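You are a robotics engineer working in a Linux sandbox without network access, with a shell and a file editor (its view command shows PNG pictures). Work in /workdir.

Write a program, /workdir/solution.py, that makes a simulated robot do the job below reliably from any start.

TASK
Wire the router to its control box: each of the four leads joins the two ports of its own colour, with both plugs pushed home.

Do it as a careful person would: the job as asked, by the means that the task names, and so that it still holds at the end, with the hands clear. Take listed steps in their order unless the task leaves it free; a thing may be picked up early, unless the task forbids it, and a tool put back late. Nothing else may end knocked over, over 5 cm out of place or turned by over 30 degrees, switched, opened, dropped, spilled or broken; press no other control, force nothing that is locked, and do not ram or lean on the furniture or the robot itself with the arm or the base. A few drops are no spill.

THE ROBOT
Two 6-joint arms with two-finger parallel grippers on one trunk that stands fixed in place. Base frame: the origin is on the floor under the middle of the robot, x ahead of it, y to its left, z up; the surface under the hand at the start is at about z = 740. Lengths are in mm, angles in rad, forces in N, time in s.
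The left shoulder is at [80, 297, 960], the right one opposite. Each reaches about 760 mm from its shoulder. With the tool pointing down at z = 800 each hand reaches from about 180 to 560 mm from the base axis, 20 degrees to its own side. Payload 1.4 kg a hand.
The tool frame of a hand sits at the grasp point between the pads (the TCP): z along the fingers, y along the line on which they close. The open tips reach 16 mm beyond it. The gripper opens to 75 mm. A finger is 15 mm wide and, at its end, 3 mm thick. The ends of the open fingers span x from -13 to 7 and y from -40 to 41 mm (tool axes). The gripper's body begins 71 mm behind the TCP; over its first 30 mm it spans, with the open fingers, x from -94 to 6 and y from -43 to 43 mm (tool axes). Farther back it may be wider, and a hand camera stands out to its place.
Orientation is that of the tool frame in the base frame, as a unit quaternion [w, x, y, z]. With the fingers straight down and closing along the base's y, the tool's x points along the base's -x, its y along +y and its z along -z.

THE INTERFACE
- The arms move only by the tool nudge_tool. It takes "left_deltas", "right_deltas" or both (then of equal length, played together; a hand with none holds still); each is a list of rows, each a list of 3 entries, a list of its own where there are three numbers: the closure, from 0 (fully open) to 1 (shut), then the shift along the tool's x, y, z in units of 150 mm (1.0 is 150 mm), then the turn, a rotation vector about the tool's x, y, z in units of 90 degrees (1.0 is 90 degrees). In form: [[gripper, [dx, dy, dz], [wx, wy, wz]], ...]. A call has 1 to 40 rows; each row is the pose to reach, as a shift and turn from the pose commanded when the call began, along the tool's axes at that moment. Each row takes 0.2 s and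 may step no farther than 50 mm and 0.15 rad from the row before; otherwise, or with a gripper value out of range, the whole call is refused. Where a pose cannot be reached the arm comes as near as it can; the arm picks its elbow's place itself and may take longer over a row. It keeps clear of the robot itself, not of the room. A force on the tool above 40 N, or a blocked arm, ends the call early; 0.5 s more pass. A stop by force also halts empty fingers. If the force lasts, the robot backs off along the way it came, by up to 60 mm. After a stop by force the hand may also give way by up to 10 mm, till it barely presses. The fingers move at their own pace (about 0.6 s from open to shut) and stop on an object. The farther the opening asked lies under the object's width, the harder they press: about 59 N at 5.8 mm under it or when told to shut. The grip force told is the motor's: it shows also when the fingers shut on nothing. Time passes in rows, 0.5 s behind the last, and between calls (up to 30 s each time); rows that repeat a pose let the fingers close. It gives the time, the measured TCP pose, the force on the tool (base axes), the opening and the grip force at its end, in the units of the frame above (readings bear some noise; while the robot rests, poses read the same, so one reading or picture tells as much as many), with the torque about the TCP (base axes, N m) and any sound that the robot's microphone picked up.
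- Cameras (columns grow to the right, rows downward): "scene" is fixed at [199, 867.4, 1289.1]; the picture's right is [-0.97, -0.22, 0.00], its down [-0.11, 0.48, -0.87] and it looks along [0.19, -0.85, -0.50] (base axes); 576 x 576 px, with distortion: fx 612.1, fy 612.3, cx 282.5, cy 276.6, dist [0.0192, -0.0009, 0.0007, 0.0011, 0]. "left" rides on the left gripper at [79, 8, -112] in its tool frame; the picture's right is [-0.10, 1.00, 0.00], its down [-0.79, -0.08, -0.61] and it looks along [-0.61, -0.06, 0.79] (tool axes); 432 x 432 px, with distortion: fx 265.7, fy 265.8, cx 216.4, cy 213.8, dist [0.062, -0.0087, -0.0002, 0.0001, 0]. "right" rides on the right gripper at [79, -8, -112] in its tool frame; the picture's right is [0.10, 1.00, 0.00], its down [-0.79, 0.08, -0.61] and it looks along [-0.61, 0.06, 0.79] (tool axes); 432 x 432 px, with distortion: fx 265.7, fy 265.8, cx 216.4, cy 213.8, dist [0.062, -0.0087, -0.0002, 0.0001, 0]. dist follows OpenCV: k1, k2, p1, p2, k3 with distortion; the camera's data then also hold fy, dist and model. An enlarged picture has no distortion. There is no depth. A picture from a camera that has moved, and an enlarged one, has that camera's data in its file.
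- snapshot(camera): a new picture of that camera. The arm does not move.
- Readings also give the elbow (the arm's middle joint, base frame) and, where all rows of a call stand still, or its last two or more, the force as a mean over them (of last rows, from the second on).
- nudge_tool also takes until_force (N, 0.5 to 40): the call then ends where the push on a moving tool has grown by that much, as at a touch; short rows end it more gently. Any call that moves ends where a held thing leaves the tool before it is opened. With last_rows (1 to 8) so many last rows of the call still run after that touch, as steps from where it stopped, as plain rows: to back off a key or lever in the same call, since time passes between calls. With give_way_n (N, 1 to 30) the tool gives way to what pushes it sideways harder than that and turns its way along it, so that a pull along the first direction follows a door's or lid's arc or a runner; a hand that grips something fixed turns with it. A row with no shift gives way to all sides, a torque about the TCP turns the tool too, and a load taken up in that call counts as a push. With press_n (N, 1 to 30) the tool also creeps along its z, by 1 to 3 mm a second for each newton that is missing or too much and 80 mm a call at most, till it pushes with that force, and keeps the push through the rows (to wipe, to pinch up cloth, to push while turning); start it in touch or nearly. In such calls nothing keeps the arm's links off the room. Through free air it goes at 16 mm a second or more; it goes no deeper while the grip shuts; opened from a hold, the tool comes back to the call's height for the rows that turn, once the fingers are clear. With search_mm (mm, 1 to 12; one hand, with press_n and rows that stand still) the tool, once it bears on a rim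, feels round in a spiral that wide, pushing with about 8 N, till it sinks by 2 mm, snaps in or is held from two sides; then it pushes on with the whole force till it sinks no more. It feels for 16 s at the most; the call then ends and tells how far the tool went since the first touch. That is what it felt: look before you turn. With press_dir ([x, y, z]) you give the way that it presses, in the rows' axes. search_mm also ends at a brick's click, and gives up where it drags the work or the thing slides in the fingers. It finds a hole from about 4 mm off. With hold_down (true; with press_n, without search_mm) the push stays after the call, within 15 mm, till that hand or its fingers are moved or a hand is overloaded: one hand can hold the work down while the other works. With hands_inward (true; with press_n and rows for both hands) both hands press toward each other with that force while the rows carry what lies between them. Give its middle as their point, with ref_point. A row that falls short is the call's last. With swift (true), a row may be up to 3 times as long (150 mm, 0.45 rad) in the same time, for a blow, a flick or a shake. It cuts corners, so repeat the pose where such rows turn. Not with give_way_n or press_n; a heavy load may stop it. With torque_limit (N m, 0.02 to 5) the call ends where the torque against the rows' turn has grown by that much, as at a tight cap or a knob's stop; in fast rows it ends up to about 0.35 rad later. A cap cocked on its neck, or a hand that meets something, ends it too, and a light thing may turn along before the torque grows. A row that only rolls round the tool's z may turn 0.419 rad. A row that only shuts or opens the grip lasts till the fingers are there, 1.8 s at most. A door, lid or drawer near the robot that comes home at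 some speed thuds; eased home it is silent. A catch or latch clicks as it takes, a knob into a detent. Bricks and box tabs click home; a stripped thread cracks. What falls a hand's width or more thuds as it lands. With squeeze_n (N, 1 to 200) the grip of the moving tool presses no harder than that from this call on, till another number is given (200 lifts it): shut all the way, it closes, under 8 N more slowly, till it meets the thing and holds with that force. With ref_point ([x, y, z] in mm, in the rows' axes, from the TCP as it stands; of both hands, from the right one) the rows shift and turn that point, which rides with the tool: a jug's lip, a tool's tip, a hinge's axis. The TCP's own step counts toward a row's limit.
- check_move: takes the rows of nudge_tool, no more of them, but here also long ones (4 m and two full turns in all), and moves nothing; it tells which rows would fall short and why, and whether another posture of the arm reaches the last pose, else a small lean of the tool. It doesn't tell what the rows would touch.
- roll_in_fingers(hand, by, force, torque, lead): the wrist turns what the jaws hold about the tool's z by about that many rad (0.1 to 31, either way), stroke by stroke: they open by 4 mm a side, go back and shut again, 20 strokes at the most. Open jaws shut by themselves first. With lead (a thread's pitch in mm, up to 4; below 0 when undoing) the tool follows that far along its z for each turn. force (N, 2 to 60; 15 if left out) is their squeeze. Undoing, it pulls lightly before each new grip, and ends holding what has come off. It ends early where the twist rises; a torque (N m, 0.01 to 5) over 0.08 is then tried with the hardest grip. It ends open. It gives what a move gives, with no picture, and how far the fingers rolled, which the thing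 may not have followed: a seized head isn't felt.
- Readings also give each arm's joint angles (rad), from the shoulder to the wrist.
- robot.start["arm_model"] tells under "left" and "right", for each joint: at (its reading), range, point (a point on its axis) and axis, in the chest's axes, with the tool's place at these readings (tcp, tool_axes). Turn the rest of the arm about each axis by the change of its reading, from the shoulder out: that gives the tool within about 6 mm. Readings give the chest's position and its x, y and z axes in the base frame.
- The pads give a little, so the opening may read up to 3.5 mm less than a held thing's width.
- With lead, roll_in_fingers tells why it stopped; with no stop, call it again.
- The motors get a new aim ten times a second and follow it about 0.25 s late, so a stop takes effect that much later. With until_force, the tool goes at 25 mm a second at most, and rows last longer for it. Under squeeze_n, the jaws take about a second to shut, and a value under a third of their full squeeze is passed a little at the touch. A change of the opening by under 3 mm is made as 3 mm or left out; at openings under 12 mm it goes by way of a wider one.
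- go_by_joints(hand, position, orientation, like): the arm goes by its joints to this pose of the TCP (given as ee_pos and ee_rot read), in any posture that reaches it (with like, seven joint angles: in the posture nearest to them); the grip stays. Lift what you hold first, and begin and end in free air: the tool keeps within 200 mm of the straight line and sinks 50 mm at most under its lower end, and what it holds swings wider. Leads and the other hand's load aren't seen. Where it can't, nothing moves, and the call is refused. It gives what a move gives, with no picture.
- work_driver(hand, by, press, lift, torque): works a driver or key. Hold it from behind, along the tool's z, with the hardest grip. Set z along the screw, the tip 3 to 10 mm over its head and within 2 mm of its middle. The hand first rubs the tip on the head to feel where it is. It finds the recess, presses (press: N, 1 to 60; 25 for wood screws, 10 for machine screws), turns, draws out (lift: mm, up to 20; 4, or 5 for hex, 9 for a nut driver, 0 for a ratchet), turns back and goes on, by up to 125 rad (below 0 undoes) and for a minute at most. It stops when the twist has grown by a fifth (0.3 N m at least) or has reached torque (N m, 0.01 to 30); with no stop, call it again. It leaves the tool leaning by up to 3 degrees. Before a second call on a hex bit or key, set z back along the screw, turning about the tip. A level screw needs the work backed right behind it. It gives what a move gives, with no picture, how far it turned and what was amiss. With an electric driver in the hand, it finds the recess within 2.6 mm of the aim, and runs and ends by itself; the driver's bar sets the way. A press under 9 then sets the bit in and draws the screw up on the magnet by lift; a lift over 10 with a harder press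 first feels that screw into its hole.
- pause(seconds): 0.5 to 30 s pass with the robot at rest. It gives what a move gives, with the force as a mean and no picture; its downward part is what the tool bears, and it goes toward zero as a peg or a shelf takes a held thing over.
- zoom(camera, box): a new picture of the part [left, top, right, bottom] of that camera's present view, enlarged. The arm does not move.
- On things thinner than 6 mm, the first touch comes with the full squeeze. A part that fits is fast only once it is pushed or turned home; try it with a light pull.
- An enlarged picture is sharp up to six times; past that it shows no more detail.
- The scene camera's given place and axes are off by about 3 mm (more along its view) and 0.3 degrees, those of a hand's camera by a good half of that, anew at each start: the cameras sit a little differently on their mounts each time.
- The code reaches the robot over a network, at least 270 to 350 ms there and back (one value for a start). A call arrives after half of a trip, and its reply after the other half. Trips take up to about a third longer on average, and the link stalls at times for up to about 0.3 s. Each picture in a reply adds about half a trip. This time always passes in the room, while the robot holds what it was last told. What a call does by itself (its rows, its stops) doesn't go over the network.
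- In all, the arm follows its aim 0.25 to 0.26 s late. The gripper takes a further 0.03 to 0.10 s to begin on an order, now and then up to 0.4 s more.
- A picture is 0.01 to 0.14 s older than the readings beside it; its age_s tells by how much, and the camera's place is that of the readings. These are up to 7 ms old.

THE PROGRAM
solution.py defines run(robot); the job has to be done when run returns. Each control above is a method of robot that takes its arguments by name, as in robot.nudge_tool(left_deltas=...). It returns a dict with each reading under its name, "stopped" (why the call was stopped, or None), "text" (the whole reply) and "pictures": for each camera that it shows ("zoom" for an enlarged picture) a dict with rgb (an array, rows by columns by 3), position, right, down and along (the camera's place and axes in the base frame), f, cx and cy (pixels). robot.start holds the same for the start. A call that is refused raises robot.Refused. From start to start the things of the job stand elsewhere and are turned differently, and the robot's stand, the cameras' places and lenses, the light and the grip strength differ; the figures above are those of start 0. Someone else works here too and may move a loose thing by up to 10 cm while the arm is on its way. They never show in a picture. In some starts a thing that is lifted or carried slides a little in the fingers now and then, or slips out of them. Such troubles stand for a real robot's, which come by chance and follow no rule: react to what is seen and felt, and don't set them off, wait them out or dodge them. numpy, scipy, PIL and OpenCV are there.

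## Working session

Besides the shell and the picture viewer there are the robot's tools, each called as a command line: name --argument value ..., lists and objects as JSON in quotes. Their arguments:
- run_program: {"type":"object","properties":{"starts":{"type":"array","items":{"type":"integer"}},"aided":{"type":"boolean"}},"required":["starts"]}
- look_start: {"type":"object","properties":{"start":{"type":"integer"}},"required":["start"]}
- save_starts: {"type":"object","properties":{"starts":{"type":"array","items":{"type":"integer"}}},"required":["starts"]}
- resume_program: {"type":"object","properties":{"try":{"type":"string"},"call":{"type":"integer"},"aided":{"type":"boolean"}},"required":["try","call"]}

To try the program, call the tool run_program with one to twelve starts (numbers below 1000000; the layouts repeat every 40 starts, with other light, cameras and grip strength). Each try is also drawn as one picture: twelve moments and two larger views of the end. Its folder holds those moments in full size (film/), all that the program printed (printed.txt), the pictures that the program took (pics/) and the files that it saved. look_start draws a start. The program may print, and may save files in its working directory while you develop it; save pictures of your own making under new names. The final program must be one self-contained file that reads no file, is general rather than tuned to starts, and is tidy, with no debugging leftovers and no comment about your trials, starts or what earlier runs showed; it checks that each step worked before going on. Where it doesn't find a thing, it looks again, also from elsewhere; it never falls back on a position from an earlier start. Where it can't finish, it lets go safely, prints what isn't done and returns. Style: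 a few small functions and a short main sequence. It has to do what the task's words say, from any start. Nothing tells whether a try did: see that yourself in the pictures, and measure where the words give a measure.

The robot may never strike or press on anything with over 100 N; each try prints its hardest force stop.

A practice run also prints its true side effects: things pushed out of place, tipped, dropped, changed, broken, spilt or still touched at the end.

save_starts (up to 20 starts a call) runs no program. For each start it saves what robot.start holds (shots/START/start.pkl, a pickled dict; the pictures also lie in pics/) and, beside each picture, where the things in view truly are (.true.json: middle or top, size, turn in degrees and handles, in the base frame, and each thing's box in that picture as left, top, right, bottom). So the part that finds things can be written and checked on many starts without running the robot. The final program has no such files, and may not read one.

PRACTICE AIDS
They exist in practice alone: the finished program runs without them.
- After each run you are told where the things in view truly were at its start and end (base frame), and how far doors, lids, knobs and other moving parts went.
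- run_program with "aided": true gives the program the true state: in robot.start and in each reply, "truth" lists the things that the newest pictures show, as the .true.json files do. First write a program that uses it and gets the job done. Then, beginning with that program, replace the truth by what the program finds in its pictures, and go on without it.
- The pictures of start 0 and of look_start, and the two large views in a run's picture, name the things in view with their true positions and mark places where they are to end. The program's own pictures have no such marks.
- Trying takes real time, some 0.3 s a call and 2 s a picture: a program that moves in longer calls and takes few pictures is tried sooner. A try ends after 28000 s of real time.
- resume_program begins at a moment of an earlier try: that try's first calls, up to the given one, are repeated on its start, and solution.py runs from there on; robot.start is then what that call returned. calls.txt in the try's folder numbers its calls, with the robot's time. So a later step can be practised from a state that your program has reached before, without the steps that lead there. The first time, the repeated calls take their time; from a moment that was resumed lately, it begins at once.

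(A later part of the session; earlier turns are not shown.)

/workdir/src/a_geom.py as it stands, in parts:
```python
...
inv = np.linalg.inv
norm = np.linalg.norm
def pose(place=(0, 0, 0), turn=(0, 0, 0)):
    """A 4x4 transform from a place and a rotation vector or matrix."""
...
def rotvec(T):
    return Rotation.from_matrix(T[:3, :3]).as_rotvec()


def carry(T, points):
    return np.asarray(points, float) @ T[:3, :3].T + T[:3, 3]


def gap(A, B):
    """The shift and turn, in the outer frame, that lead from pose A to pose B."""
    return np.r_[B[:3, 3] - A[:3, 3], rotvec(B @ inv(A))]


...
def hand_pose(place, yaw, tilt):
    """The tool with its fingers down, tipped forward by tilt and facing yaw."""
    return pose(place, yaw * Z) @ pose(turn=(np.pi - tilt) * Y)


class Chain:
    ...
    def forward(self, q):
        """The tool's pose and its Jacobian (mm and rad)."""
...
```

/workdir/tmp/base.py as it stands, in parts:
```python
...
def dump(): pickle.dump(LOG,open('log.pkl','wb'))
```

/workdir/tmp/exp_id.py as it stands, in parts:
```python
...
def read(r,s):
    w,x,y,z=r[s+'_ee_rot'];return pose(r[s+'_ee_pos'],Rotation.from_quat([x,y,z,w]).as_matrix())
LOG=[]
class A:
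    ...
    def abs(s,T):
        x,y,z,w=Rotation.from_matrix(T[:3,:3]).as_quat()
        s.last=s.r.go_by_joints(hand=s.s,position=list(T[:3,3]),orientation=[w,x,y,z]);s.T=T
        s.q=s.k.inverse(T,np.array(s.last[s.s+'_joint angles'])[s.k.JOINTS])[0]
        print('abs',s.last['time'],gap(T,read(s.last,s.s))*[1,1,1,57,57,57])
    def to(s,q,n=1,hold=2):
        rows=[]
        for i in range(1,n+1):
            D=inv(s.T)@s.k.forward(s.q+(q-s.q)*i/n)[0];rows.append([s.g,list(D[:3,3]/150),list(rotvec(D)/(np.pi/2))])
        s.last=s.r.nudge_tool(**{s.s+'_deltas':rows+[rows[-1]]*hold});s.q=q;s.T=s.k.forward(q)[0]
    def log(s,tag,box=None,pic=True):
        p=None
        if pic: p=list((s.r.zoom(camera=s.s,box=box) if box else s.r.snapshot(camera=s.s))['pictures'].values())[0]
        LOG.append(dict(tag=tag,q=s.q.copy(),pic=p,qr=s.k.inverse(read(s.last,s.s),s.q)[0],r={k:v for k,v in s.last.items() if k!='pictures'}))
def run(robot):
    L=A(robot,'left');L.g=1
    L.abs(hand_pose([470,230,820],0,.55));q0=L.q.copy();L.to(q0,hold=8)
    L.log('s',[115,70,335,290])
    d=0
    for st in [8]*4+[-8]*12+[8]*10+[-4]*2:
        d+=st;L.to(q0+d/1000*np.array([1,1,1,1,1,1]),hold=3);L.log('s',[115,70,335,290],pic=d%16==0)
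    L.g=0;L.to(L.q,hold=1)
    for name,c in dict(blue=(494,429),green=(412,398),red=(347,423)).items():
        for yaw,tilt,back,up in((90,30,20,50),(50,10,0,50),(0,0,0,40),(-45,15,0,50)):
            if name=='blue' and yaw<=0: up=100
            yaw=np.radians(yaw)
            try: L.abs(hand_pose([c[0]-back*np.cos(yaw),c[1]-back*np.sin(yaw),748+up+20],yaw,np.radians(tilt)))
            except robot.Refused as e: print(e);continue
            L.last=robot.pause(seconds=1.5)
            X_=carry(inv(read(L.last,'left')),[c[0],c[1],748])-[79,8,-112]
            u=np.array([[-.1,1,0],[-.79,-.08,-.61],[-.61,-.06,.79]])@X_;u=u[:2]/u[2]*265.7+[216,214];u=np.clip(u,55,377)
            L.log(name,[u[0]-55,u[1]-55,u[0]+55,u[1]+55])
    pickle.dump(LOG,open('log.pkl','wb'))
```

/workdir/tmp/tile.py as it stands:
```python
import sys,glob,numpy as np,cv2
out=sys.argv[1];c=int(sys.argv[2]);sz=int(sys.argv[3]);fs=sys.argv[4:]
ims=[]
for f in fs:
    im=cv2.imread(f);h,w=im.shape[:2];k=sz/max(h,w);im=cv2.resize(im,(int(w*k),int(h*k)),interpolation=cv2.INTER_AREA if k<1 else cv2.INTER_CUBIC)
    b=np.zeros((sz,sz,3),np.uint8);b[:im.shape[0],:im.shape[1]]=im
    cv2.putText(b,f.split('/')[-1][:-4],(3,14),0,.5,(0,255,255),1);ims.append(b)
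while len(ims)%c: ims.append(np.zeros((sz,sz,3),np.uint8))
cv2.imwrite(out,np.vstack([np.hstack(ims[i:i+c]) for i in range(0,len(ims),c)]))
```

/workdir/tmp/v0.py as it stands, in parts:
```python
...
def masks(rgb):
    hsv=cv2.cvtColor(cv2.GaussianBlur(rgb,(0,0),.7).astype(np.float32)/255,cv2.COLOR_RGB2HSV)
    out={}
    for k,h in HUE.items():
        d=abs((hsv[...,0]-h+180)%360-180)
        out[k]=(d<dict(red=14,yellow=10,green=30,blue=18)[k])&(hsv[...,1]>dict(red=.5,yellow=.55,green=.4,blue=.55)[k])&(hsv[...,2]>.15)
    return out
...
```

```bash
cd /workdir; python3 - <<'E'
import pickle,glob,numpy as np
np.set_printoptions(precision=1,suppress=True,linewidth=160)
d=sorted(glob.glob('/workdir/runs/*'))[-1]
L=pickle.load(open(d+'/log.pkl','rb'));q0=L[0]['q']
for l in L:
    if l['tag']=='s': print(l['r']['time'],round(1000*(l['q']-q0)[0]),1000*(l['qr']-q0),1000*(l['qr']-l['q']))
E
python3 tmp/tile.py tmp/t.png 4 400 $(ls $(ls -d runs/* | tail -1)/pics/*.png | tail -12)
```

```text
4.4 0 [ -6.1 -10.5 -11.5  15.4  -9.7   4.6] [ -6.1 -10.5 -11.5  15.4  -9.7   4.6]
6.4 8 [ 4.3 -9.1 -3.1 14.3  3.9  3.3] [ -3.7 -17.1 -11.1   6.3  -4.1  -4.7]
8.0 16 [10.5 -0.9  1.6 15.3 13.1  9.9] [ -5.5 -16.9 -14.4  -0.7  -2.9  -6.1]
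10.0 24 [14.1  6.6  9.2 17.4 14.4 16.3] [ -9.9 -17.4 -14.8  -6.6  -9.6  -7.7]
11.6 32 [22.5 18.  13.1 23.1 22.  21.9] [ -9.5 -14.  -18.9  -8.9 -10.  -10.1]
13.7 24 [19.1 17.5 13.3 23.  20.9 20.9] [ -4.9  -6.5 -10.7  -1.   -3.1  -3.1]
15.2 16 [17.8 17.9 11.6 24.2 20.8 21.7] [ 1.8  1.9 -4.4  8.2  4.8  5.7]
17.3 8 [14.3 17.  12.2 23.2 13.9 13.6] [ 6.3  9.   4.2 15.2  5.9  5.6]
18.9 0 [ 6.4 15.6 13.9 17.1  6.7  5.2] [ 6.4 15.6 13.9 17.1  6.7  5.2]
20.9 -8 [-4.3 15.8  8.   8.5 -4.1 -3.5] [ 3.7 23.8 16.  16.5  3.9  4.5]
22.5 -16 [-12.1   8.3  -0.6   2.2 -11.  -12.8] [ 3.9 24.3 15.4 18.2  5.   3.2]
24.5 -24 [-19.   -0.7  -8.7 -14.7 -14.8 -18. ] [ 5.  23.3 15.3  9.3  9.2  6. ]
26.1 -32 [-28.8  -8.6 -15.8 -14.5 -29.7 -24.1] [ 3.2 23.4 16.2 17.5  2.3  7.9]
28.1 -40 [-30.9 -13.6 -31.2 -13.2 -29.5 -31.2] [ 9.1 26.4  8.8 26.8 10.5  8.8]
29.7 -48 [-41.8 -24.  -38.2 -20.7 -41.  -41.5] [ 6.2 24.   9.8 27.3  7.   6.5]
31.8 -56 [-47.7 -37.5 -38.5 -39.5 -48.9 -47.9] [ 8.3 18.5 17.5 16.5  7.1  8.1]
33.3 -64 [-56.1 -44.9 -40.9 -44.8 -55.  -56.7] [ 7.9 19.1 23.1 19.2  9.   7.3]
35.4 -56 [-56.1 -44.6 -41.3 -44.6 -55.  -56.8] [-0.1 11.4 14.7 11.4  1.  -0.8]
36.9 -48 [-51.2 -44.5 -41.1 -44.9 -53.3 -56.7] [-3.2  3.5  6.9  3.1 -5.3 -8.7]
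39.0 -40 [-49.4 -43.8 -39.6 -47.1 -52.1 -49. ] [ -9.4  -3.8   0.4  -7.1 -12.1  -9. ]
40.6 -32 [-39.6 -44.5 -38.6 -46.3 -40.3 -43.2] [ -7.6 -12.5  -6.6 -14.3  -8.3 -11.2]
42.6 -24 [-29.7 -37.5 -37.6 -34.1 -29.7 -32. ] [ -5.7 -13.5 -13.6 -10.1  -5.7  -8. ]
44.2 -16 [-19.7 -33.5 -28.1 -33.8 -21.  -22.2] [ -3.7 -17.5 -12.1 -17.8  -5.   -6.2]
46.2 -8 [-14.3 -26.  -17.5 -30.1 -15.9 -13.3] [ -6.3 -18.   -9.5 -22.1  -7.9  -5.3]
47.8 0 [ -9.9 -19.5  -8.9 -16.8  -9.9  -9.4] [ -9.9 -19.5  -8.9 -16.8  -9.9  -9.4]
49.8 8 [ 0.9 -1.7 -6.9 -4.7  0.7 -0. ] [ -7.1  -9.7 -14.9 -12.7  -7.3  -8. ]
51.4 16 [ 7.   1.5  1.5 -3.3  4.9  9.8] [ -9.  -14.5 -14.5 -19.3 -11.1  -6.2]
53.5 12 [ 6.5  1.5  5.  -2.2  5.7  9.3] [ -5.5 -10.5  -7.  -14.2  -6.3  -2.7]
55.0 8 [ 5.1  1.   5.4 -2.1  5.1  8.1] [ -2.9  -7.   -2.6 -10.1  -2.9   0.1]
```

View /workdir/tmp/t.png

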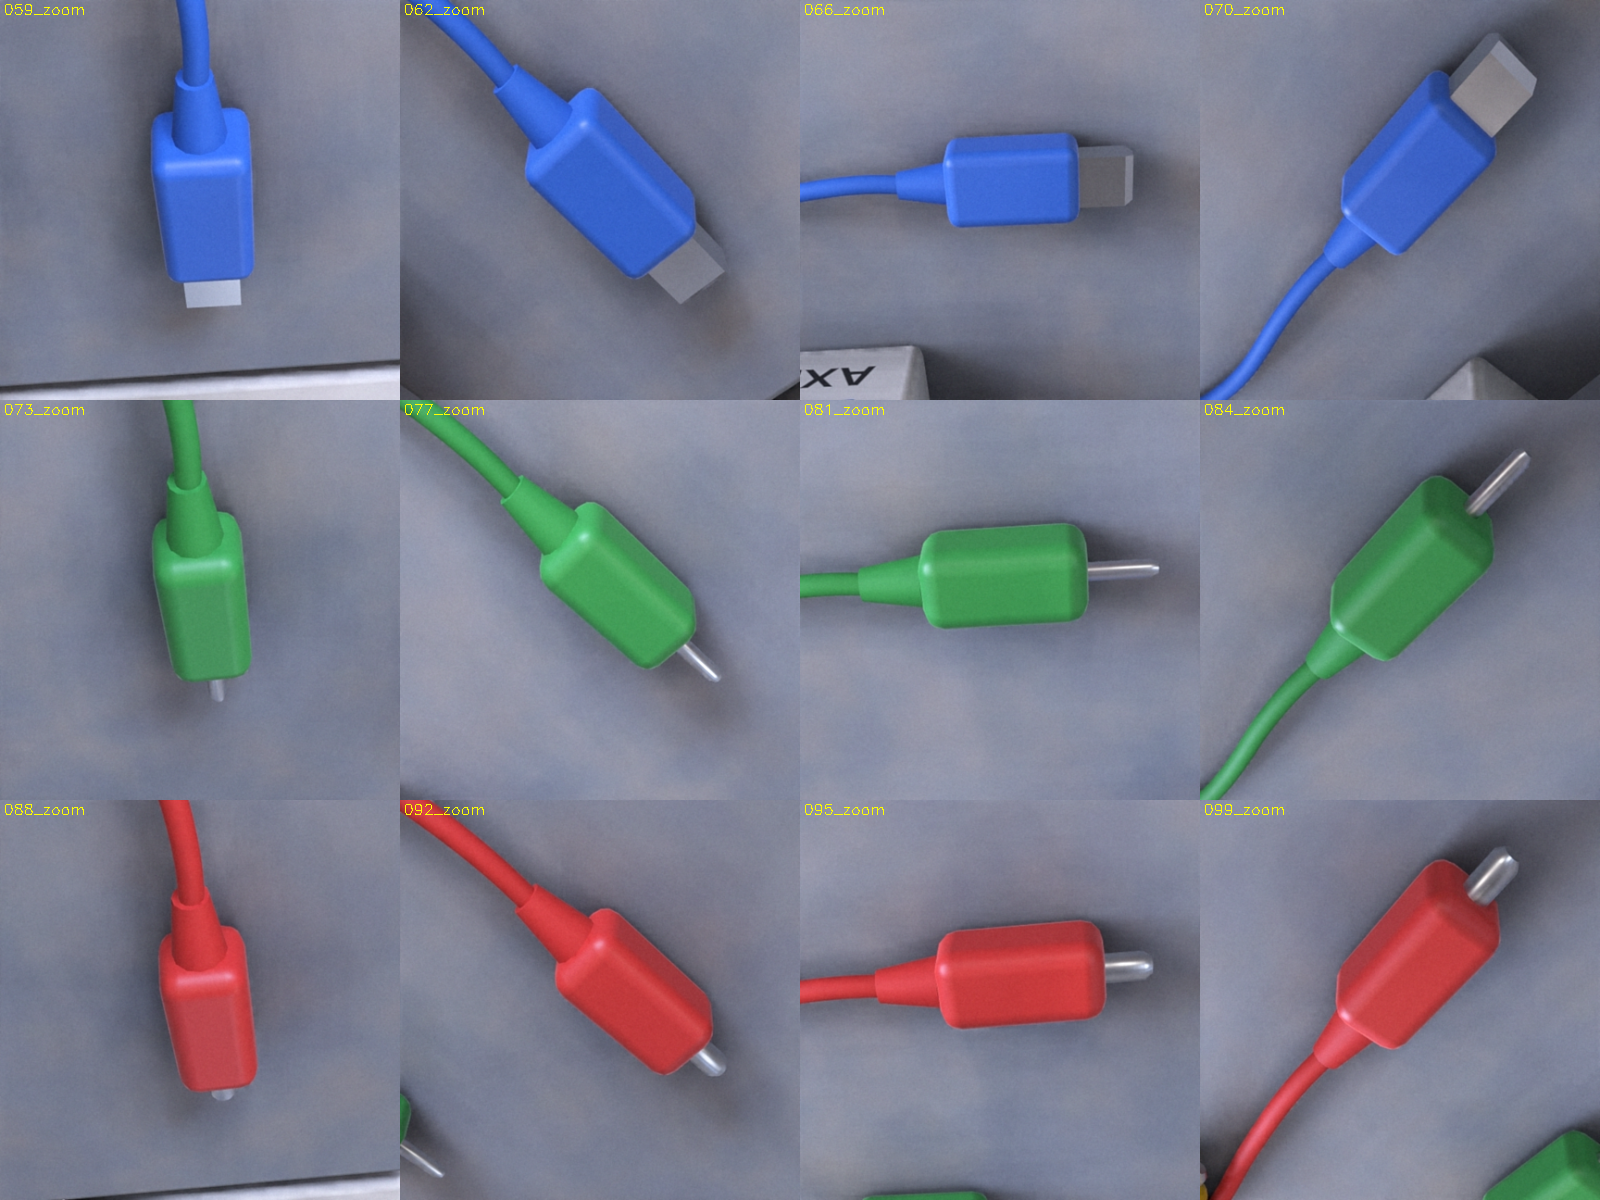

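```bash
cd /workdir; python3 - <<'E'
s=open('tmp/exp_id.py').read()
s=s[:s.index('def run')]
s+='''
def play(s,qs):
    rows=[]
    for q in qs:
        D=inv(s.T)@s.k.forward(q)[0];rows.append([s.g,list(D[:3,3]/150),list(rotvec(D)/(np.pi/2))])
    s.last=s.r.nudge_tool(**{s.s+'_deltas':rows});s.q=qs[-1];s.T=s.k.forward(s.q)[0]
A.play=play
'''
open('tmp/expbase.py','w').write(s)
open('tmp/e.py','w').write(s+'''
def run(robot):
    L=A(robot,'left');L.g=1
    L.abs(hand_pose([470,230,840],0,.55));q0=L.q.copy();L.to(q0,hold=8)
    d=0
    for st in [2.5]*32+[-2.5]*44:
        d+=st;L.to(q0+d/1000*np.ones(6),hold=2);L.log('s',pic=False)
    rng=np.random.default_rng(0)
    band=np.array([8,21,17,18,8,8])/1000
    for name,amp,n,rep in(('a',1.3,12,1),('b',2.0,16,1),('c',1.5,10,2),('d',3,24,1)):
        for i in range(8):
            q=q0+rng.normal(0,.008,6)
            L.play([q+band*amp*(-1)**k*(1-k/n) for k in range(n) for _ in range(rep)]+[q]*2);L.log(name,pic=False)
    pickle.dump(LOG,open('log.pkl','wb'))
''')
E
cat src/a_geom.py tmp/e.py > solution.py
```

```text
(no output)
```

run_program --starts '[0]'

```text
start 0: the program crashed; ended at 111 s after 79 calls; force stops 0; side effects: none; picture: runs/008_start0/film.png
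truly, at the start (base frame, mm): yellow lead middle [353.0, 66.0, 744.0]; yellow plug middle [346.0, 326.0, 748.0], turned 3.0 degrees; yellow plug middle [347.0, -193.0, 748.0], turned 178.0 degrees; red lead middle [365.0, 166.0, 744.0]; red plug middle [347.0, 423.0, 748.0], turned 2.0 degrees; red plug middle [372.0, -92.0, 748.0], turned 178.0 degrees; green lead middle [412.0, 136.0, 743.0]; green plug middle [412.0, 398.0, 748.0], turned 0.0 degrees; green plug middle [414.0, -126.0, 748.0], turned -180.0 degrees; blue lead middle [488.0, 168.0, 743.0]; blue plug middle [494.0, 429.0, 748.0], turned -1.0 degrees; blue plug middle [484.0, -93.0, 748.0], turned 179.0 degrees; side slat middle [460.0, -406.0, 763.0], turned 0.0 degrees; side slat middle [460.0, -368.0, 763.0], turned 0.0 degrees; side slat middle [460.0, -330.0, 763.0], turned 0.0 degrees; short divider middle [480.0, -275.0, 789.0], turned 0.0 degrees
truly, at the end (base frame, mm): yellow lead middle [353.0, 66.0, 744.0]; yellow plug middle [346.0, 326.0, 748.0], turned 3.0 degrees; yellow plug middle [347.0, -193.0, 748.0], turned 178.0 degrees; red lead middle [365.0, 166.0, 744.0]; red plug middle [347.0, 423.0, 748.0], turned 2.0 degrees; red plug middle [372.0, -92.0, 748.0], turned 178.0 degrees; green lead middle [412.0, 136.0, 743.0]; green plug middle [412.0, 398.0, 748.0], turned 0.0 degrees; green plug middle [414.0, -126.0, 748.0], turned -180.0 degrees; blue lead middle [488.0, 168.0, 743.0]; blue plug middle [494.0, 429.0, 748.0], turned -1.0 degrees; blue plug middle [484.0, -93.0, 748.0], turned 179.0 degrees; side slat middle [460.0, -406.0, 763.0], turned 0.0 degrees; side slat middle [460.0, -368.0, 763.0], turned 0.0 degrees; side slat middle [460.0, -330.0, 763.0], turned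 0.0 degrees; short divider middle [480.0, -275.0, 789.0], turned 0.0 degrees
abs 1.3 [-19.1    4.1   -0.9   -0.06   5.14   0.22]
Traceback (most recent call last):
  File "solution.py", line 124, in run
    L.play([q+band*amp*(-1)**k*(1-k/n) for k in range(n) for _ in range(rep)]+[q]*2);L.log(name,pic=False)
    ~~~~~~^^^^^^^^^^^^^^^^^^^^^^^^^^^^^^^^^^^^^^^^^^^^^^^^^^^^^^^^^^^^^^^^^^^^^^^^^^
  File "solution.py", line 110, in play
    s.last=s.r.nudge_tool(**{s.s+'_deltas':rows});s.q=qs[-1];s.T=s.k.forward(s.q)[0]
           ~~~~~~~~~~~~~~^^^^^^^^^^^^^^^^^^^^^^^^
Refused: row 1 steps farther than a row can; nothing moved
```

```bash
cd /workdir; cat > tmp/plot.py <<'E'
import numpy as np,cv2
def plot(series,w=500,h=400,title=''):
    im=np.full((h,w,3),255,np.uint8);A=np.vstack([np.c_[s[0],s[1]] for s in series]);lo,hi=A.min(0),A.max(0)+1e-9
    cols=[(200,0,0),(0,0,200),(0,150,0),(0,150,150),(150,0,150),(0,0,0)]
    for s,c in zip(series,cols):
        P=((np.c_[s[0],s[1]]-lo)/(hi-lo)*[w-40,-(h-40)]+[20,h-20]).astype(np.int32)
        cv2.polylines(im,[P],False,c,1,cv2.LINE_AA)
        for p in P: cv2.circle(im,tuple(int(v) for v in p),2,c,-1)
    cv2.putText(im,'%s x %.1f..%.1f y %.1f..%.1f'%(title,lo[0],hi[0],lo[1],hi[1]),(5,14),0,.45,(0,0,0));return im
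E
python3 - <<'E'
import pickle,glob,numpy as np,sys,cv2
sys.path.insert(0,'/workdir/tmp');from plot import plot
np.set_printoptions(precision=1,suppress=True,linewidth=160)
d=sorted(glob.glob('/workdir/runs/*'))[-1]
L=pickle.load(open(d+'/log.pkl','rb'));q0=L[0]['q']
S=[l for l in L if l['tag']=='s'];c=1000*np.array([l['q']-q0 for l in S]);r=1000*np.array([l['qr']-q0 for l in S])
ims=[plot([(c[:,j],r[:,j]),(c[:,j],c[:,j])],title='j%d'%j) for j in range(6)]
cv2.imwrite('/workdir/tmp/t.png',np.vstack([np.hstack(ims[:3]),np.hstack(ims[3:])]))
for t in 'abcd':
    e=1000*np.array([l['qr']-l['q'] for l in L if l['tag']==t]);print(t,e.mean(0),e.std(0))
E
```

```text
Traceback (most recent call last):
  File "<stdin>", line 5, in <module>
FileNotFoundError: [Errno 2] No such file or directory: '/workdir/runs/008_start0/log.pkl'
```

View /workdir/tmp/t.png

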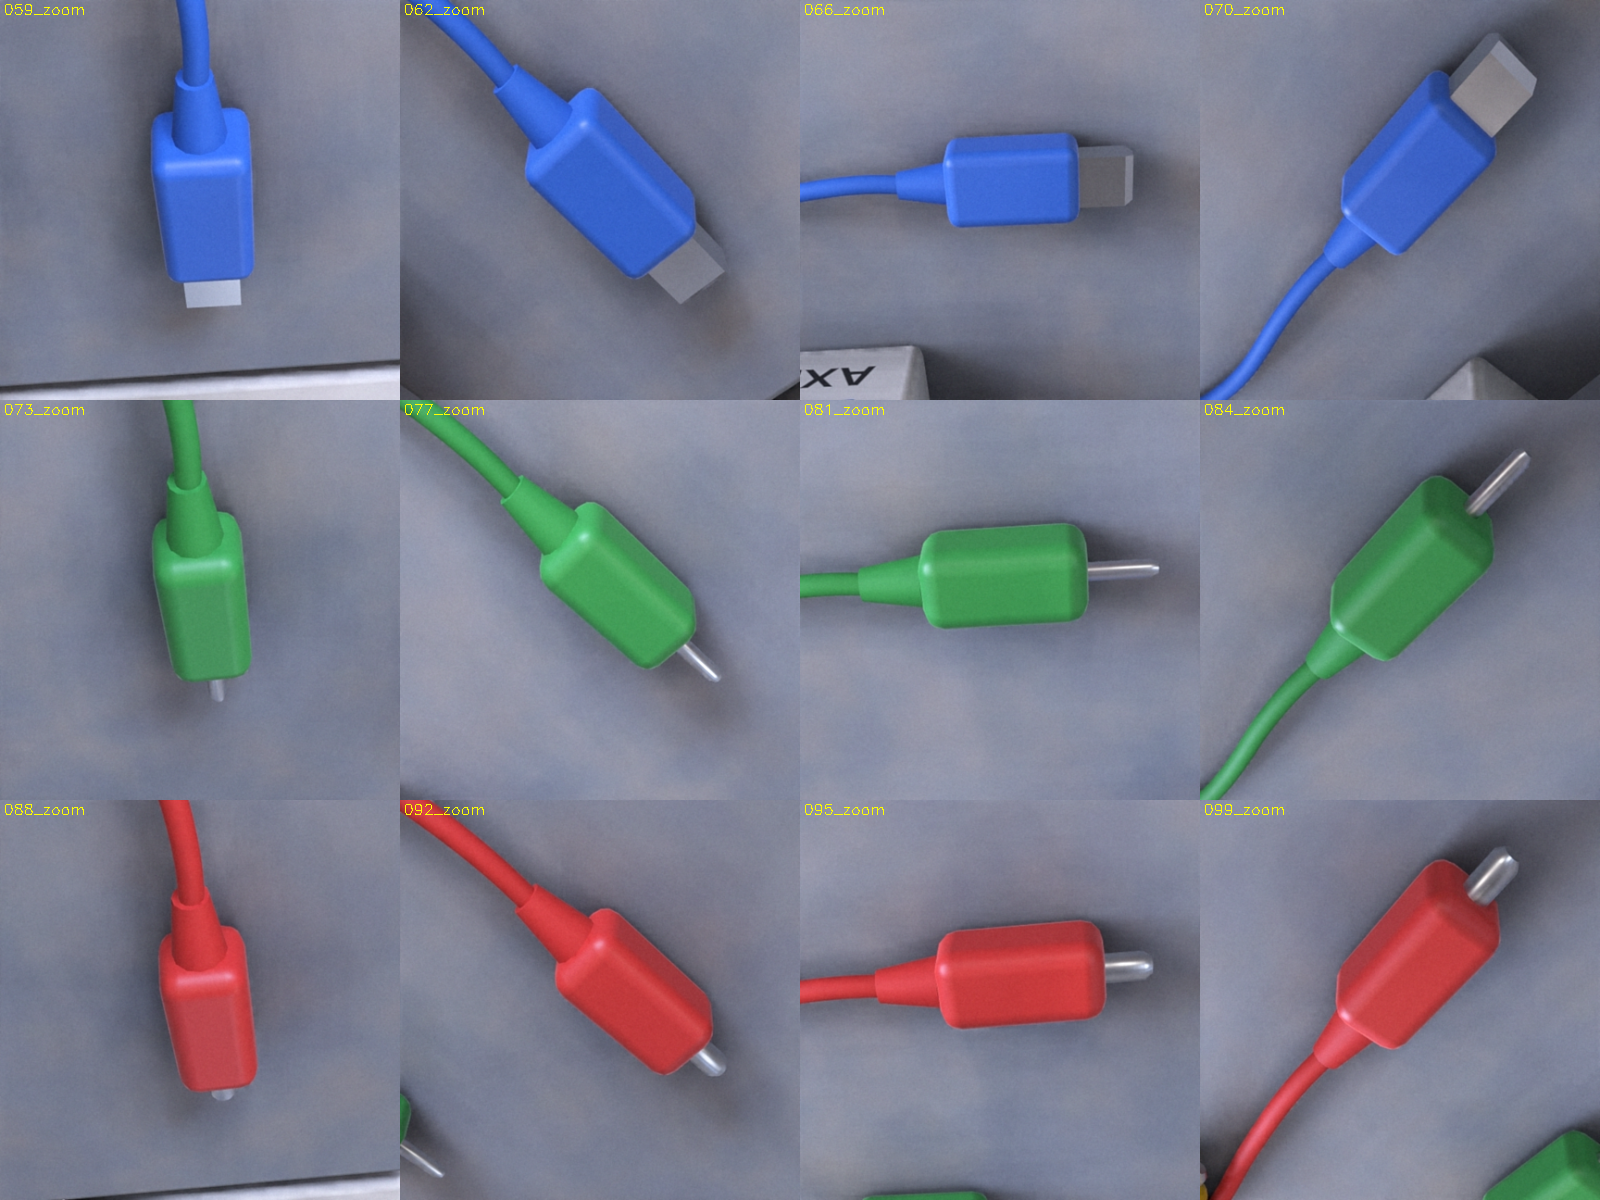

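```bash
cd /workdir; python3 - <<'E'
s=open('tmp/expbase.py').read()
s=s.replace('''    for q in qs:
        D=inv(s.T)@s.k.forward(q)[0];rows.append([s.g,list(D[:3,3]/150),list(rotvec(D)/(np.pi/2))])
''','''    p=s.q
    for q in qs:
        g=gap(s.k.forward(p)[0],s.k.forward(q)[0]);n=int(max(norm(g[:3])/48,norm(g[3:])/.145))+1
        for i in range(1,n+1):
            D=inv(s.T)@s.k.forward(p+(q-p)*i/n)[0];rows.append([s.g,list(D[:3,3]/150),list(rotvec(D)/(np.pi/2))])
        p=q
''')
s+='''
def run(robot):
    try: main(robot)
    finally: pickle.dump(LOG,open('log.pkl','wb'))
'''
open('tmp/expbase.py','w').write(s)
open('tmp/e.py','w').write(s+'''
def main(robot):
    L=A(robot,'left');L.g=1
    L.abs(hand_pose([470,230,840],0,.55));q0=L.q.copy();L.to(q0,hold=8)
    d=0
    for st in [2.5]*32+[-2.5]*44:
        d+=st;L.to(q0+d/1000*np.ones(6),hold=2);L.log('s',pic=False)
    rng=np.random.default_rng(0)
    band=np.array([8,21,-17,18,8,8])/1000
    for name,amp,n,rep in(('a',1.3,12,1),('b',2.0,16,1),('c',1.5,10,2),('d',3,24,1)):
        for i in range(8):
            q=q0+rng.normal(0,.008,6)
            L.play([q+band*amp*(-1)**k*(1-k/n) for k in range(n) for _ in range(rep)]+[q]*2);L.log(name,pic=False)
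''')
E
cat src/a_geom.py tmp/e.py > solution.py
```

```text
(no output)
```

run_program --starts '[0]'

```text
start 0: the program ran to its end; ended at 266 s after 110 calls; force stops 0; side effects: none; picture: runs/009_start0/film.png
truly, at the start (base frame, mm): yellow lead middle [353.0, 66.0, 744.0]; yellow plug middle [346.0, 326.0, 748.0], turned 3.0 degrees; yellow plug middle [347.0, -193.0, 748.0], turned 178.0 degrees; red lead middle [365.0, 166.0, 744.0]; red plug middle [347.0, 423.0, 748.0], turned 2.0 degrees; red plug middle [372.0, -92.0, 748.0], turned 178.0 degrees; green lead middle [412.0, 136.0, 743.0]; green plug middle [412.0, 398.0, 748.0], turned 0.0 degrees; green plug middle [414.0, -126.0, 748.0], turned -180.0 degrees; blue lead middle [488.0, 168.0, 743.0]; blue plug middle [494.0, 429.0, 748.0], turned -1.0 degrees; blue plug middle [484.0, -93.0, 748.0], turned 179.0 degrees; side slat middle [460.0, -406.0, 763.0], turned 0.0 degrees; side slat middle [460.0, -368.0, 763.0], turned 0.0 degrees; side slat middle [460.0, -330.0, 763.0], turned 0.0 degrees; short divider middle [480.0, -275.0, 789.0], turned 0.0 degrees
truly, at the end (base frame, mm): yellow lead middle [353.0, 66.0, 744.0]; yellow plug middle [346.0, 326.0, 748.0], turned 3.0 degrees; yellow plug middle [347.0, -193.0, 748.0], turned 178.0 degrees; red lead middle [365.0, 166.0, 744.0]; red plug middle [347.0, 423.0, 748.0], turned 2.0 degrees; red plug middle [372.0, -92.0, 748.0], turned 178.0 degrees; green lead middle [412.0, 136.0, 743.0]; green plug middle [412.0, 398.0, 748.0], turned 0.0 degrees; green plug middle [414.0, -126.0, 748.0], turned -180.0 degrees; blue lead middle [488.0, 168.0, 743.0]; blue plug middle [494.0, 429.0, 748.0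], turned -1.0 degrees; blue plug middle [484.0, -93.0, 748.0], turned 179.0 degrees; side slat middle [460.0, -406.0, 763.0], turned 0.0 degrees; side slat middle [460.0, -368.0, 763.0], turned 0.0 degrees; side slat middle [460.0, -330.0, 763.0], turned 0.0 degrees; short divider middle [480.0, -275.0, 789.0], turned 0.0 degrees
abs 1.3 [-19.5    4.1   -1.1    0.22   5.     0.06]
```

```bash
cd /workdir; python3 - <<'E'
import pickle,glob,numpy as np,sys,cv2
sys.path.insert(0,'/workdir/tmp');from plot import plot
np.set_printoptions(precision=1,suppress=True,linewidth=160)
d=sorted(glob.glob('/workdir/runs/*'))[-1]
L=pickle.load(open(d+'/log.pkl','rb'));q0=L[0]['q']
S=[l for l in L if l['tag']=='s'];c=1000*np.array([l['q']-q0 for l in S]);r=1000*np.array([l['qr']-q0 for l in S])
ims=[plot([(c[:,j],r[:,j]),(c[:,j],c[:,j])],title='j%d'%j) for j in range(6)]
cv2.imwrite('/workdir/tmp/t.png',np.vstack([np.hstack(ims[:3]),np.hstack(ims[3:])]))
for t in 'abcd':
    e=1000*np.array([l['qr']-l['q'] for l in L if l['tag']==t]);print(t,e.mean(0),e.std(0))
E
```

```text
a [-1.3 -1.9 -1.4 -0.5 -4.4 -2.1] [4.2 4.  4.5 5.9 3.7 2.3]
b [-0.2  2.3  1.8  3.   0.7  0.4] [3.7 5.3 4.  6.3 3.3 3.8]
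c [-1.7 -0.8  5.8  0.9 -0.9 -1.4] [1.4 1.6 2.7 2.  2.5 1.3]
d [-0.6  3.1  4.4  1.7 -0.2 -1.1] [1.8 3.5 2.1 3.8 1.7 1.7]
```

View /workdir/tmp/t.png

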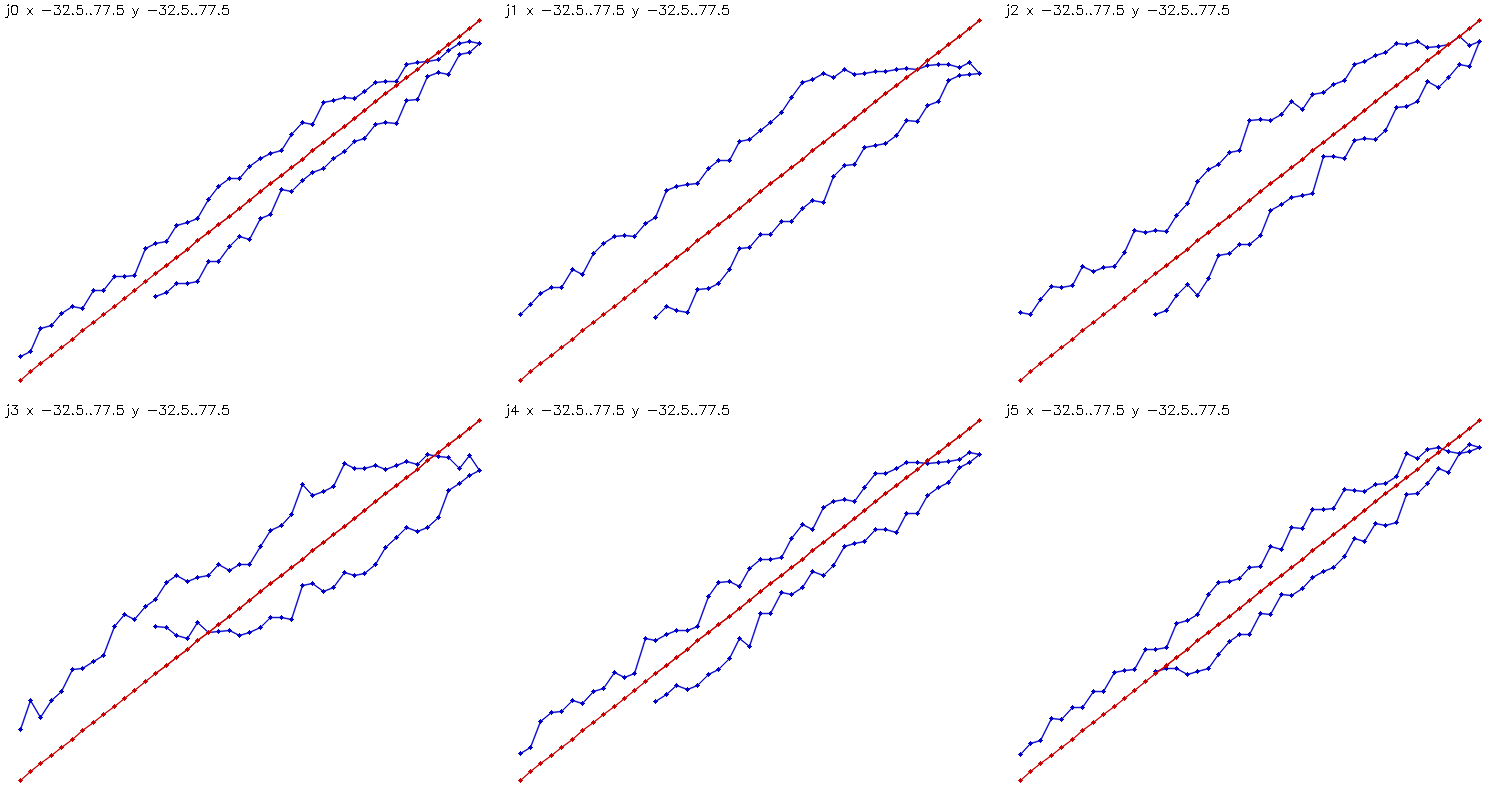

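```bash
cd /workdir; cat > src/b_view.py <<'E'


# ---------------------------------------------------------------- pictures

COLOURS = {  # hue, its tolerance (degrees), least saturation
    "yellow": (49, 11, 0.52), "red": (358, 16, 0.48), "green": (133, 30, 0.38), "blue": (222, 18, 0.52)}


class View:
    """A picture with its camera. T is the camera's pose as the arm reads it."""

    def __init__(self, reply):
        picture = next(iter(reply["pictures"].values()))
        self.rgb = picture["rgb"].astype(np.float32)
        self.size = np.array(self.rgb.shape[1::-1])
        axes = np.array([picture["right"], picture["down"], picture["along"]]).T
        self.T = pose(picture["position"], Rotation.from_matrix(axes).as_matrix())
        self.f = np.array([picture["f"], picture.get("fy", picture["f"])])
        self.centre = np.array([picture["cx"], picture["cy"]])
        self.k1, self.k2 = picture.get("dist", np.zeros(2))[:2]
        self.hsv = cv2.cvtColor(cv2.GaussianBlur(self.rgb, (0, 0), 0.7) / 255, cv2.COLOR_RGB2HSV)
        self.masks = {colour: self.mask(*limits) for colour, limits in COLOURS.items()}

    def mask(self, hue, tolerance, saturation):
        h, s, v = np.moveaxis(self.hsv, -1, 0)
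        return ((abs((h - hue + 180) % 360 - 180) < tolerance) & (s > saturation) & (v > 0.13)).astype(np.float32)

    def strength(self, colour):
        r, g, b = np.moveaxis(self.rgb, -1, 0)
        return {"red": r - np.maximum(g, b), "green": g - np.maximum(r, b),
                "blue": b - np.maximum(r, g), "yellow": np.minimum(r, g) - b}[colour]

    def project(self, points):
        """Pixels of points given in the camera's frame."""
        flat = points[..., :2] / np.maximum(points[..., 2:], 1)
        r2 = np.minimum((flat ** 2).sum(-1, keepdims=True), 3)
        return self.centre + self.f * flat * (1 + self.k1 * r2 + self.k2 * r2 ** 2)


def sample(image, pixels, outside=0.0):
    return ndimage.map_coordinates(image, [pixels[..., 1], pixels[..., 0]], order=1, cval=outside)


def find_edges(view, colour, pixels, normals, reach):
    """How far out along each normal the nearest border of that colour lies (nan: none)."""
    steps = np.arange(-reach - 4, reach + 4.01, 0.5)
    lines = pixels[:, None] + steps[:, None] * normals[:, None]
    mask = sample(view.masks[colour], lines, np.nan)
    fall = -ndimage.gaussian_filter1d(sample(view.strength(colour), lines), 1.6, axis=1, order=1)
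    mid = fall[:, 8:-8]
    border = (mid > fall[:, 7:-9]) & (mid >= fall[:, 9:-7]) & (mid > 3)
    border &= (mask[:, 2:-14] > 0.5) & (mask[:, 14:-2] < 0.5)
    rows, at = np.arange(len(pixels)), np.argmin(np.where(border, abs(steps[8:-8]), 1e9), axis=1)
    a, b, c = (fall[rows, at + 8 + k] for k in (-1, 0, 1))
    offset = steps[at + 8] + 0.25 * (a - c) / np.minimum(a - 2 * b + c, -1e-6)
    return np.where(border[rows, at], offset, np.nan)


def fit_outline(view, outline, guess, spread, reaches, start=None):
    """Fits a thing's pose in the camera's frame to its coloured borders.

    outline(view, T) lists (colour, points, pixel normals). The fit is drawn toward guess, whose
    uncertainty along and about its own axes is spread. Gives the pose and the share that matched.
    """
    T = guess if start is None else start
    for reach in reaches:
        parts = outline(view, T)
        points, normals = (np.vstack([part[k] for part in parts]) for k in (1, 2))
        offsets = np.concatenate([find_edges(view, colour, view.project(carry(T, p)), n, reach)
                                  for colour, p, n in parts])
        found = np.isfinite(offsets)
        if found.sum() < 12:
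            return T, 0.0
        points, normals = points[found], normals[found]
        aims = (view.project(carry(T, points)) * normals).sum(1) + offsets[found]

        def misses(T):
            return (view.project(carry(T, points)) * normals).sum(1) - aims

        for scale in np.geomspace(reach / 2, max(reach / 6, 0.35), 4):
            miss = misses(T)
            J = np.array([misses(T @ pose(e[:3], e[3:])) - miss for e in np.eye(6) * 1e-4]).T * 1e4
            weight = 1 / (1 + (miss / scale) ** 2) ** 2 / max(scale, 1) ** 2
            prior = 1 / np.asarray(spread) ** 2
            step = np.linalg.solve(J.T * weight @ J + np.diag(prior),
                                   -J.T @ (weight * miss) + prior * gap(np.eye(4), inv(T) @ guess))
            T = T @ pose(step[:3], step[3:])
    return T, (abs(misses(T)) < 0.8).sum() / len(found)
E
cat > src/c_model.py <<'E'


# ---------------------------------------------------------------- the things
# A plug's frame sits in the middle of its body's front face, a port's in its mouth; x points inward.

BODY_LENGTH, BODY_HEIGHT, BODY_ROUND = 32.0, 16.0, 3.0
SLEEVE_LENGTH, SLEEVE_RADII = 12.0, (5.0, 3.5)
BODY_WIDTH = {"yellow": 16.0, "red": 16.0, "green": 16.0, "blue": 18.0}
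PIN_LENGTH = {"yellow": 10.0, "red": 10.0, "green": 14.0, "blue": 13.0}
PORT_PITCH, PLATE_HALF, STRIPE, PANEL_TOP = 46.0, (18.0, 15.0), (3.0, 13.0), 23.0
PORT_Y = PORT_PITCH * (1.5 - np.arange(4))


def plug_hulls(colour):
    """Points on the plug's two convex parts, its body and its sleeve."""
    k = np.arange(700) + 0.5
    height, angle = 1 - k / 350, k * np.pi * (3 - np.sqrt(5))
    ball = np.c_[height, np.sqrt(1 - height ** 2)[:, None] * np.c_[np.cos(angle), np.sin(angle)]]
    half = np.array([BODY_LENGTH, BODY_WIDTH[colour], BODY_HEIGHT]) / 2
    body = np.sign(ball) * (half - BODY_ROUND) + BODY_ROUND * ball - half[0] * X
    angle = np.linspace(0, 2 * np.pi, 48, endpoint=False)
    ring = np.c_[0 * angle, np.cos(angle), np.sin(angle)]
    sleeve = np.vstack([ring * SLEEVE_RADII[0], ring * SLEEVE_RADII[1] - SLEEVE_LENGTH * X]) - BODY_LENGTH * X
    return body, sleeve


def plug_outline(colour):
    hulls = plug_hulls(colour)

    def outline(view, T):
        rims = []
        for hull in hulls:
            pixels = view.project(carry(T, hull)).astype(np.float32)
            order = cv2.convexHull(pixels, returnPoints=False)[:, 0]
            rims.append((hull[np.r_[order, order[0]]], pixels[np.r_[order, order[0]]]))
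        parts = []
        for (points, pixels), (_, other), count in zip(rims, rims[::-1], (130, 50)):
            way = np.r_[0, np.cumsum(norm(np.diff(pixels, axis=0), axis=1))]
            at = np.linspace(0, way[-1], count, endpoint=False)
            side = np.diff(pixels, axis=0)[np.searchsorted(way, at, "right") - 1]
            normals = side[:, ::-1] * [1, -1] / norm(side, axis=1)[:, None]
            points = np.array([np.interp(at, way, c) for c in points.T]).T
            free = [cv2.pointPolygonTest(other, tuple(p), True) < -2 for p in view.project(carry(T, points))]
            free &= points[:, 0] > 0.7 - BODY_LENGTH - SLEEVE_LENGTH
            parts.append((colour, points[free], normals[free]))
        return parts
    return outline


def panel_outline(order):
    """The borders of a panel's four plates and of the stripes on its top, from left to right."""
    (wide, high), along = PLATE_HALF, np.linspace(-0.75, 0.75, 10)[:, None]
    sides = [(s * high * Z + along * wide * Y, s * Y) for s in (1, -1)]
    sides += [(s * wide * Y + along * high * Z, -s * Z) for s in (1, -1)]
    sides += [(x * X + PANEL_TOP * Z + along * wide * Y, s * Y) for x, s in zip(STRIPE, (-1, 1))]
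    points = np.vstack([side[0] for side in sides])
    tangents = np.repeat([side[1] for side in sides], len(along), axis=0)

    def outline(view, T):
        parts = []
        for colour, y in zip(order, PORT_Y):
            side = view.project(carry(T, points + y * Y + tangents)) - view.project(carry(T, points + y * Y))
            parts.append((colour, points + y * Y, side[:, ::-1] * [-1, 1] / norm(side, axis=1)[:, None]))
        return parts
    return outline
E
cat > tmp/dev.py <<'E'
import glob,pickle,json,sys
from PIL import Image
for f in sorted(glob.glob('/workdir/src/[a-y]_*.py')): exec(compile(open(f).read(),f,'exec'))
np.set_printoptions(precision=2,suppress=True,linewidth=170)
DEG=np.array([1,1,1,57.296,57.296,57.296])
def V(p): return View({'pictures':{'x':p}})
def draw(view,outline,T,k=1,im=None):
    im=cv2.resize(view.rgb.astype(np.uint8),None,fx=k,fy=k,interpolation=cv2.INTER_CUBIC) if im is None else im
    for c,p,n in outline(view,T):
        uv=view.project(carry(T,p));off=find_edges(view,c,uv,n,3)
        for u,o in zip(uv,off): cv2.circle(im,tuple(np.round((u+.5)*k-.5).astype(int)),1,(0,0,0) if np.isnan(o) else (255,255,255) if abs(o)<.8 else (255,0,255),-1)
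    return im
def tile(ims,c,name='/workdir/tmp/t.png',sz=None):
    if sz: ims=[cv2.resize(i,(sz,int(sz*i.shape[0]/i.shape[1])),interpolation=cv2.INTER_AREA) for i in ims]
    ims=list(ims)
    while len(ims)%c: ims.append(0*ims[0])
    Image.fromarray(np.vstack([np.hstack(ims[i:i+c]) for i in range(0,len(ims),c)])).save(name)
E
cat > tmp/c1.py <<'E'
exec(open('/workdir/tmp/dev.py').read())
from scipy.optimize import least_squares
L=pickle.load(open('/workdir/runs/007_start0/log.pkl','rb'))
tr=dict(blue=(494,429,-1,57),green=(412,398,0,58),red=(347,423,2,54))
D=[]
for l in L:
    if l['tag'] in tr:
        c=l['tag'];x,y,yaw,ln=tr[c];v=V(l['pic'])
        W=pose([x,y,748],np.radians(yaw+90)*Z)@pose([ln/2-PIN_LENGTH[c],0,0]);G=inv(v.T)@W
        m=cv2.morphologyEx(v.masks[c],cv2.MORPH_OPEN,cv2.getStructuringElement(2,(55,55)));ys,xs=np.nonzero(m)
        mid=carry(G,[-16,0,0]);d=(np.array([xs.mean(),ys.mean()])-v.project(mid))/v.f*mid[2];G[:2,3]+=d
        T,sc=fit_outline(v,plug_outline(c),G,[10,10,10,.05,.05,.2],[16,10,6,4,3,3]);D.append([c,v,T,W]);print(c,round(sc,2),gap(W,v.T@T)*DEG)
def setg(g):
    global BODY_LENGTH,BODY_ROUND,SLEEVE_LENGTH,SLEEVE_RADII,BODY_HEIGHT
    BODY_LENGTH,BODY_ROUND,SLEEVE_LENGTH,a,b,BODY_WIDTH['blue']=g;SLEEVE_RADII=(a,b)
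def cost(g):
    setg(g);out=0
    for d in D:
        c,v,T,W=d;o=plug_outline(c);T,_=fit_outline(v,o,T,[10,10,10,.05,.05,.2],[5,3,3]);d[2]=T
        off=np.concatenate([find_edges(v,c,v.project(carry(T,p)),n,5) for c,p,n in o(v,T)]);out+=np.nanmean(np.minimum(off**2,4))
    return out/len(D)
g=np.array([32,3,12,5,3.5,18.]);best=cost(g)
for st in(.5,.5,.25,.1):
    for i in(0,1,3,4,5):
        for s in(1,-1):
            while True:
                h=g.copy();h[i]+=s*st;c=cost(h)
                if c<best-1e-4: best,g=c,h
                else: break
    print(g,best)
cost(g)
for c,v,T,W in D: print(c,gap(W,v.T@T)*DEG)
tile([draw(v,plug_outline(c),T) for c,v,T,W in D],4)
E
time python3 tmp/c1.py
```

```text
blue 0.94 [-1.12  3.7   0.87  1.64  0.49 -0.84]
blue 0.88 [-1.4   2.66 -1.92  1.67  0.29 -0.88]
blue 0.89 [-2.2   3.26 -1.13  1.6  -0.27 -1.12]
blue 0.75 [-0.54  5.4  -1.41  0.8   0.05 -1.03]
green 0.78 [-1.16  5.8  -1.28 -0.92 -0.06 -0.71]
green 0.84 [-0.92  6.32 -6.56  0.52 -2.26 -0.77]
green 0.81 [-0.49  2.2  -6.27  0.71 -2.64 -1.17]
green 0.78 [ 0.92  1.72 -6.53  0.78 -1.36 -0.62]
red 0.82 [-1.57  7.35 -1.01 -0.79  0.68 -1.12]
red 0.83 [-1.77  7.51 -5.43  0.84 -1.86 -1.34]
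red 0.81 [-0.88  3.39 -5.31  1.11 -2.48 -1.76]
red 0.78 [-0.16  2.86 -5.58  1.4  -0.85 -1.09]
[32.5  3.5 12.   5.   3.5 18.5] 0.23706051506601244
[32.5  3.5 12.   5.   3.5 18.5] 0.23706051506601244
[32.75  3.75 12.    5.    3.25 18.5 ] 0.1760890394466259
[32.35  3.85 12.    5.    3.25 18.6 ] 0.15120419847962882
blue [-0.86  7.06 -0.46  8.33  0.31 -0.81]
blue [-1.64  2.66 -1.16  2.39 -1.27 -0.68]
blue [-2.05  3.41 -1.46  2.95 -0.76 -0.69]
blue [-0.9   5.97 -0.25  1.48 -2.24 -0.77]
green [-1.19  5.02 -0.08  1.07  0.06 -0.69]
green [-1.73  5.52 -4.41  0.75  0.65 -0.74]
green [-1.45  2.18 -4.03  1.33  1.18 -0.91]
green [-0.72  3.37 -2.6   2.58  0.27  0.13]
red [-1.56  6.73  0.09  1.48  1.26 -1.07]
red [-2.54  6.75 -3.41  1.03  1.45 -1.25]
red [-1.81  3.34 -3.17  1.67  1.62 -1.45]
red [-1.64  4.46 -1.95  2.67  0.77 -0.55]
real	0m41.191s
user	0m39.326s
sys	0m1.861s
```

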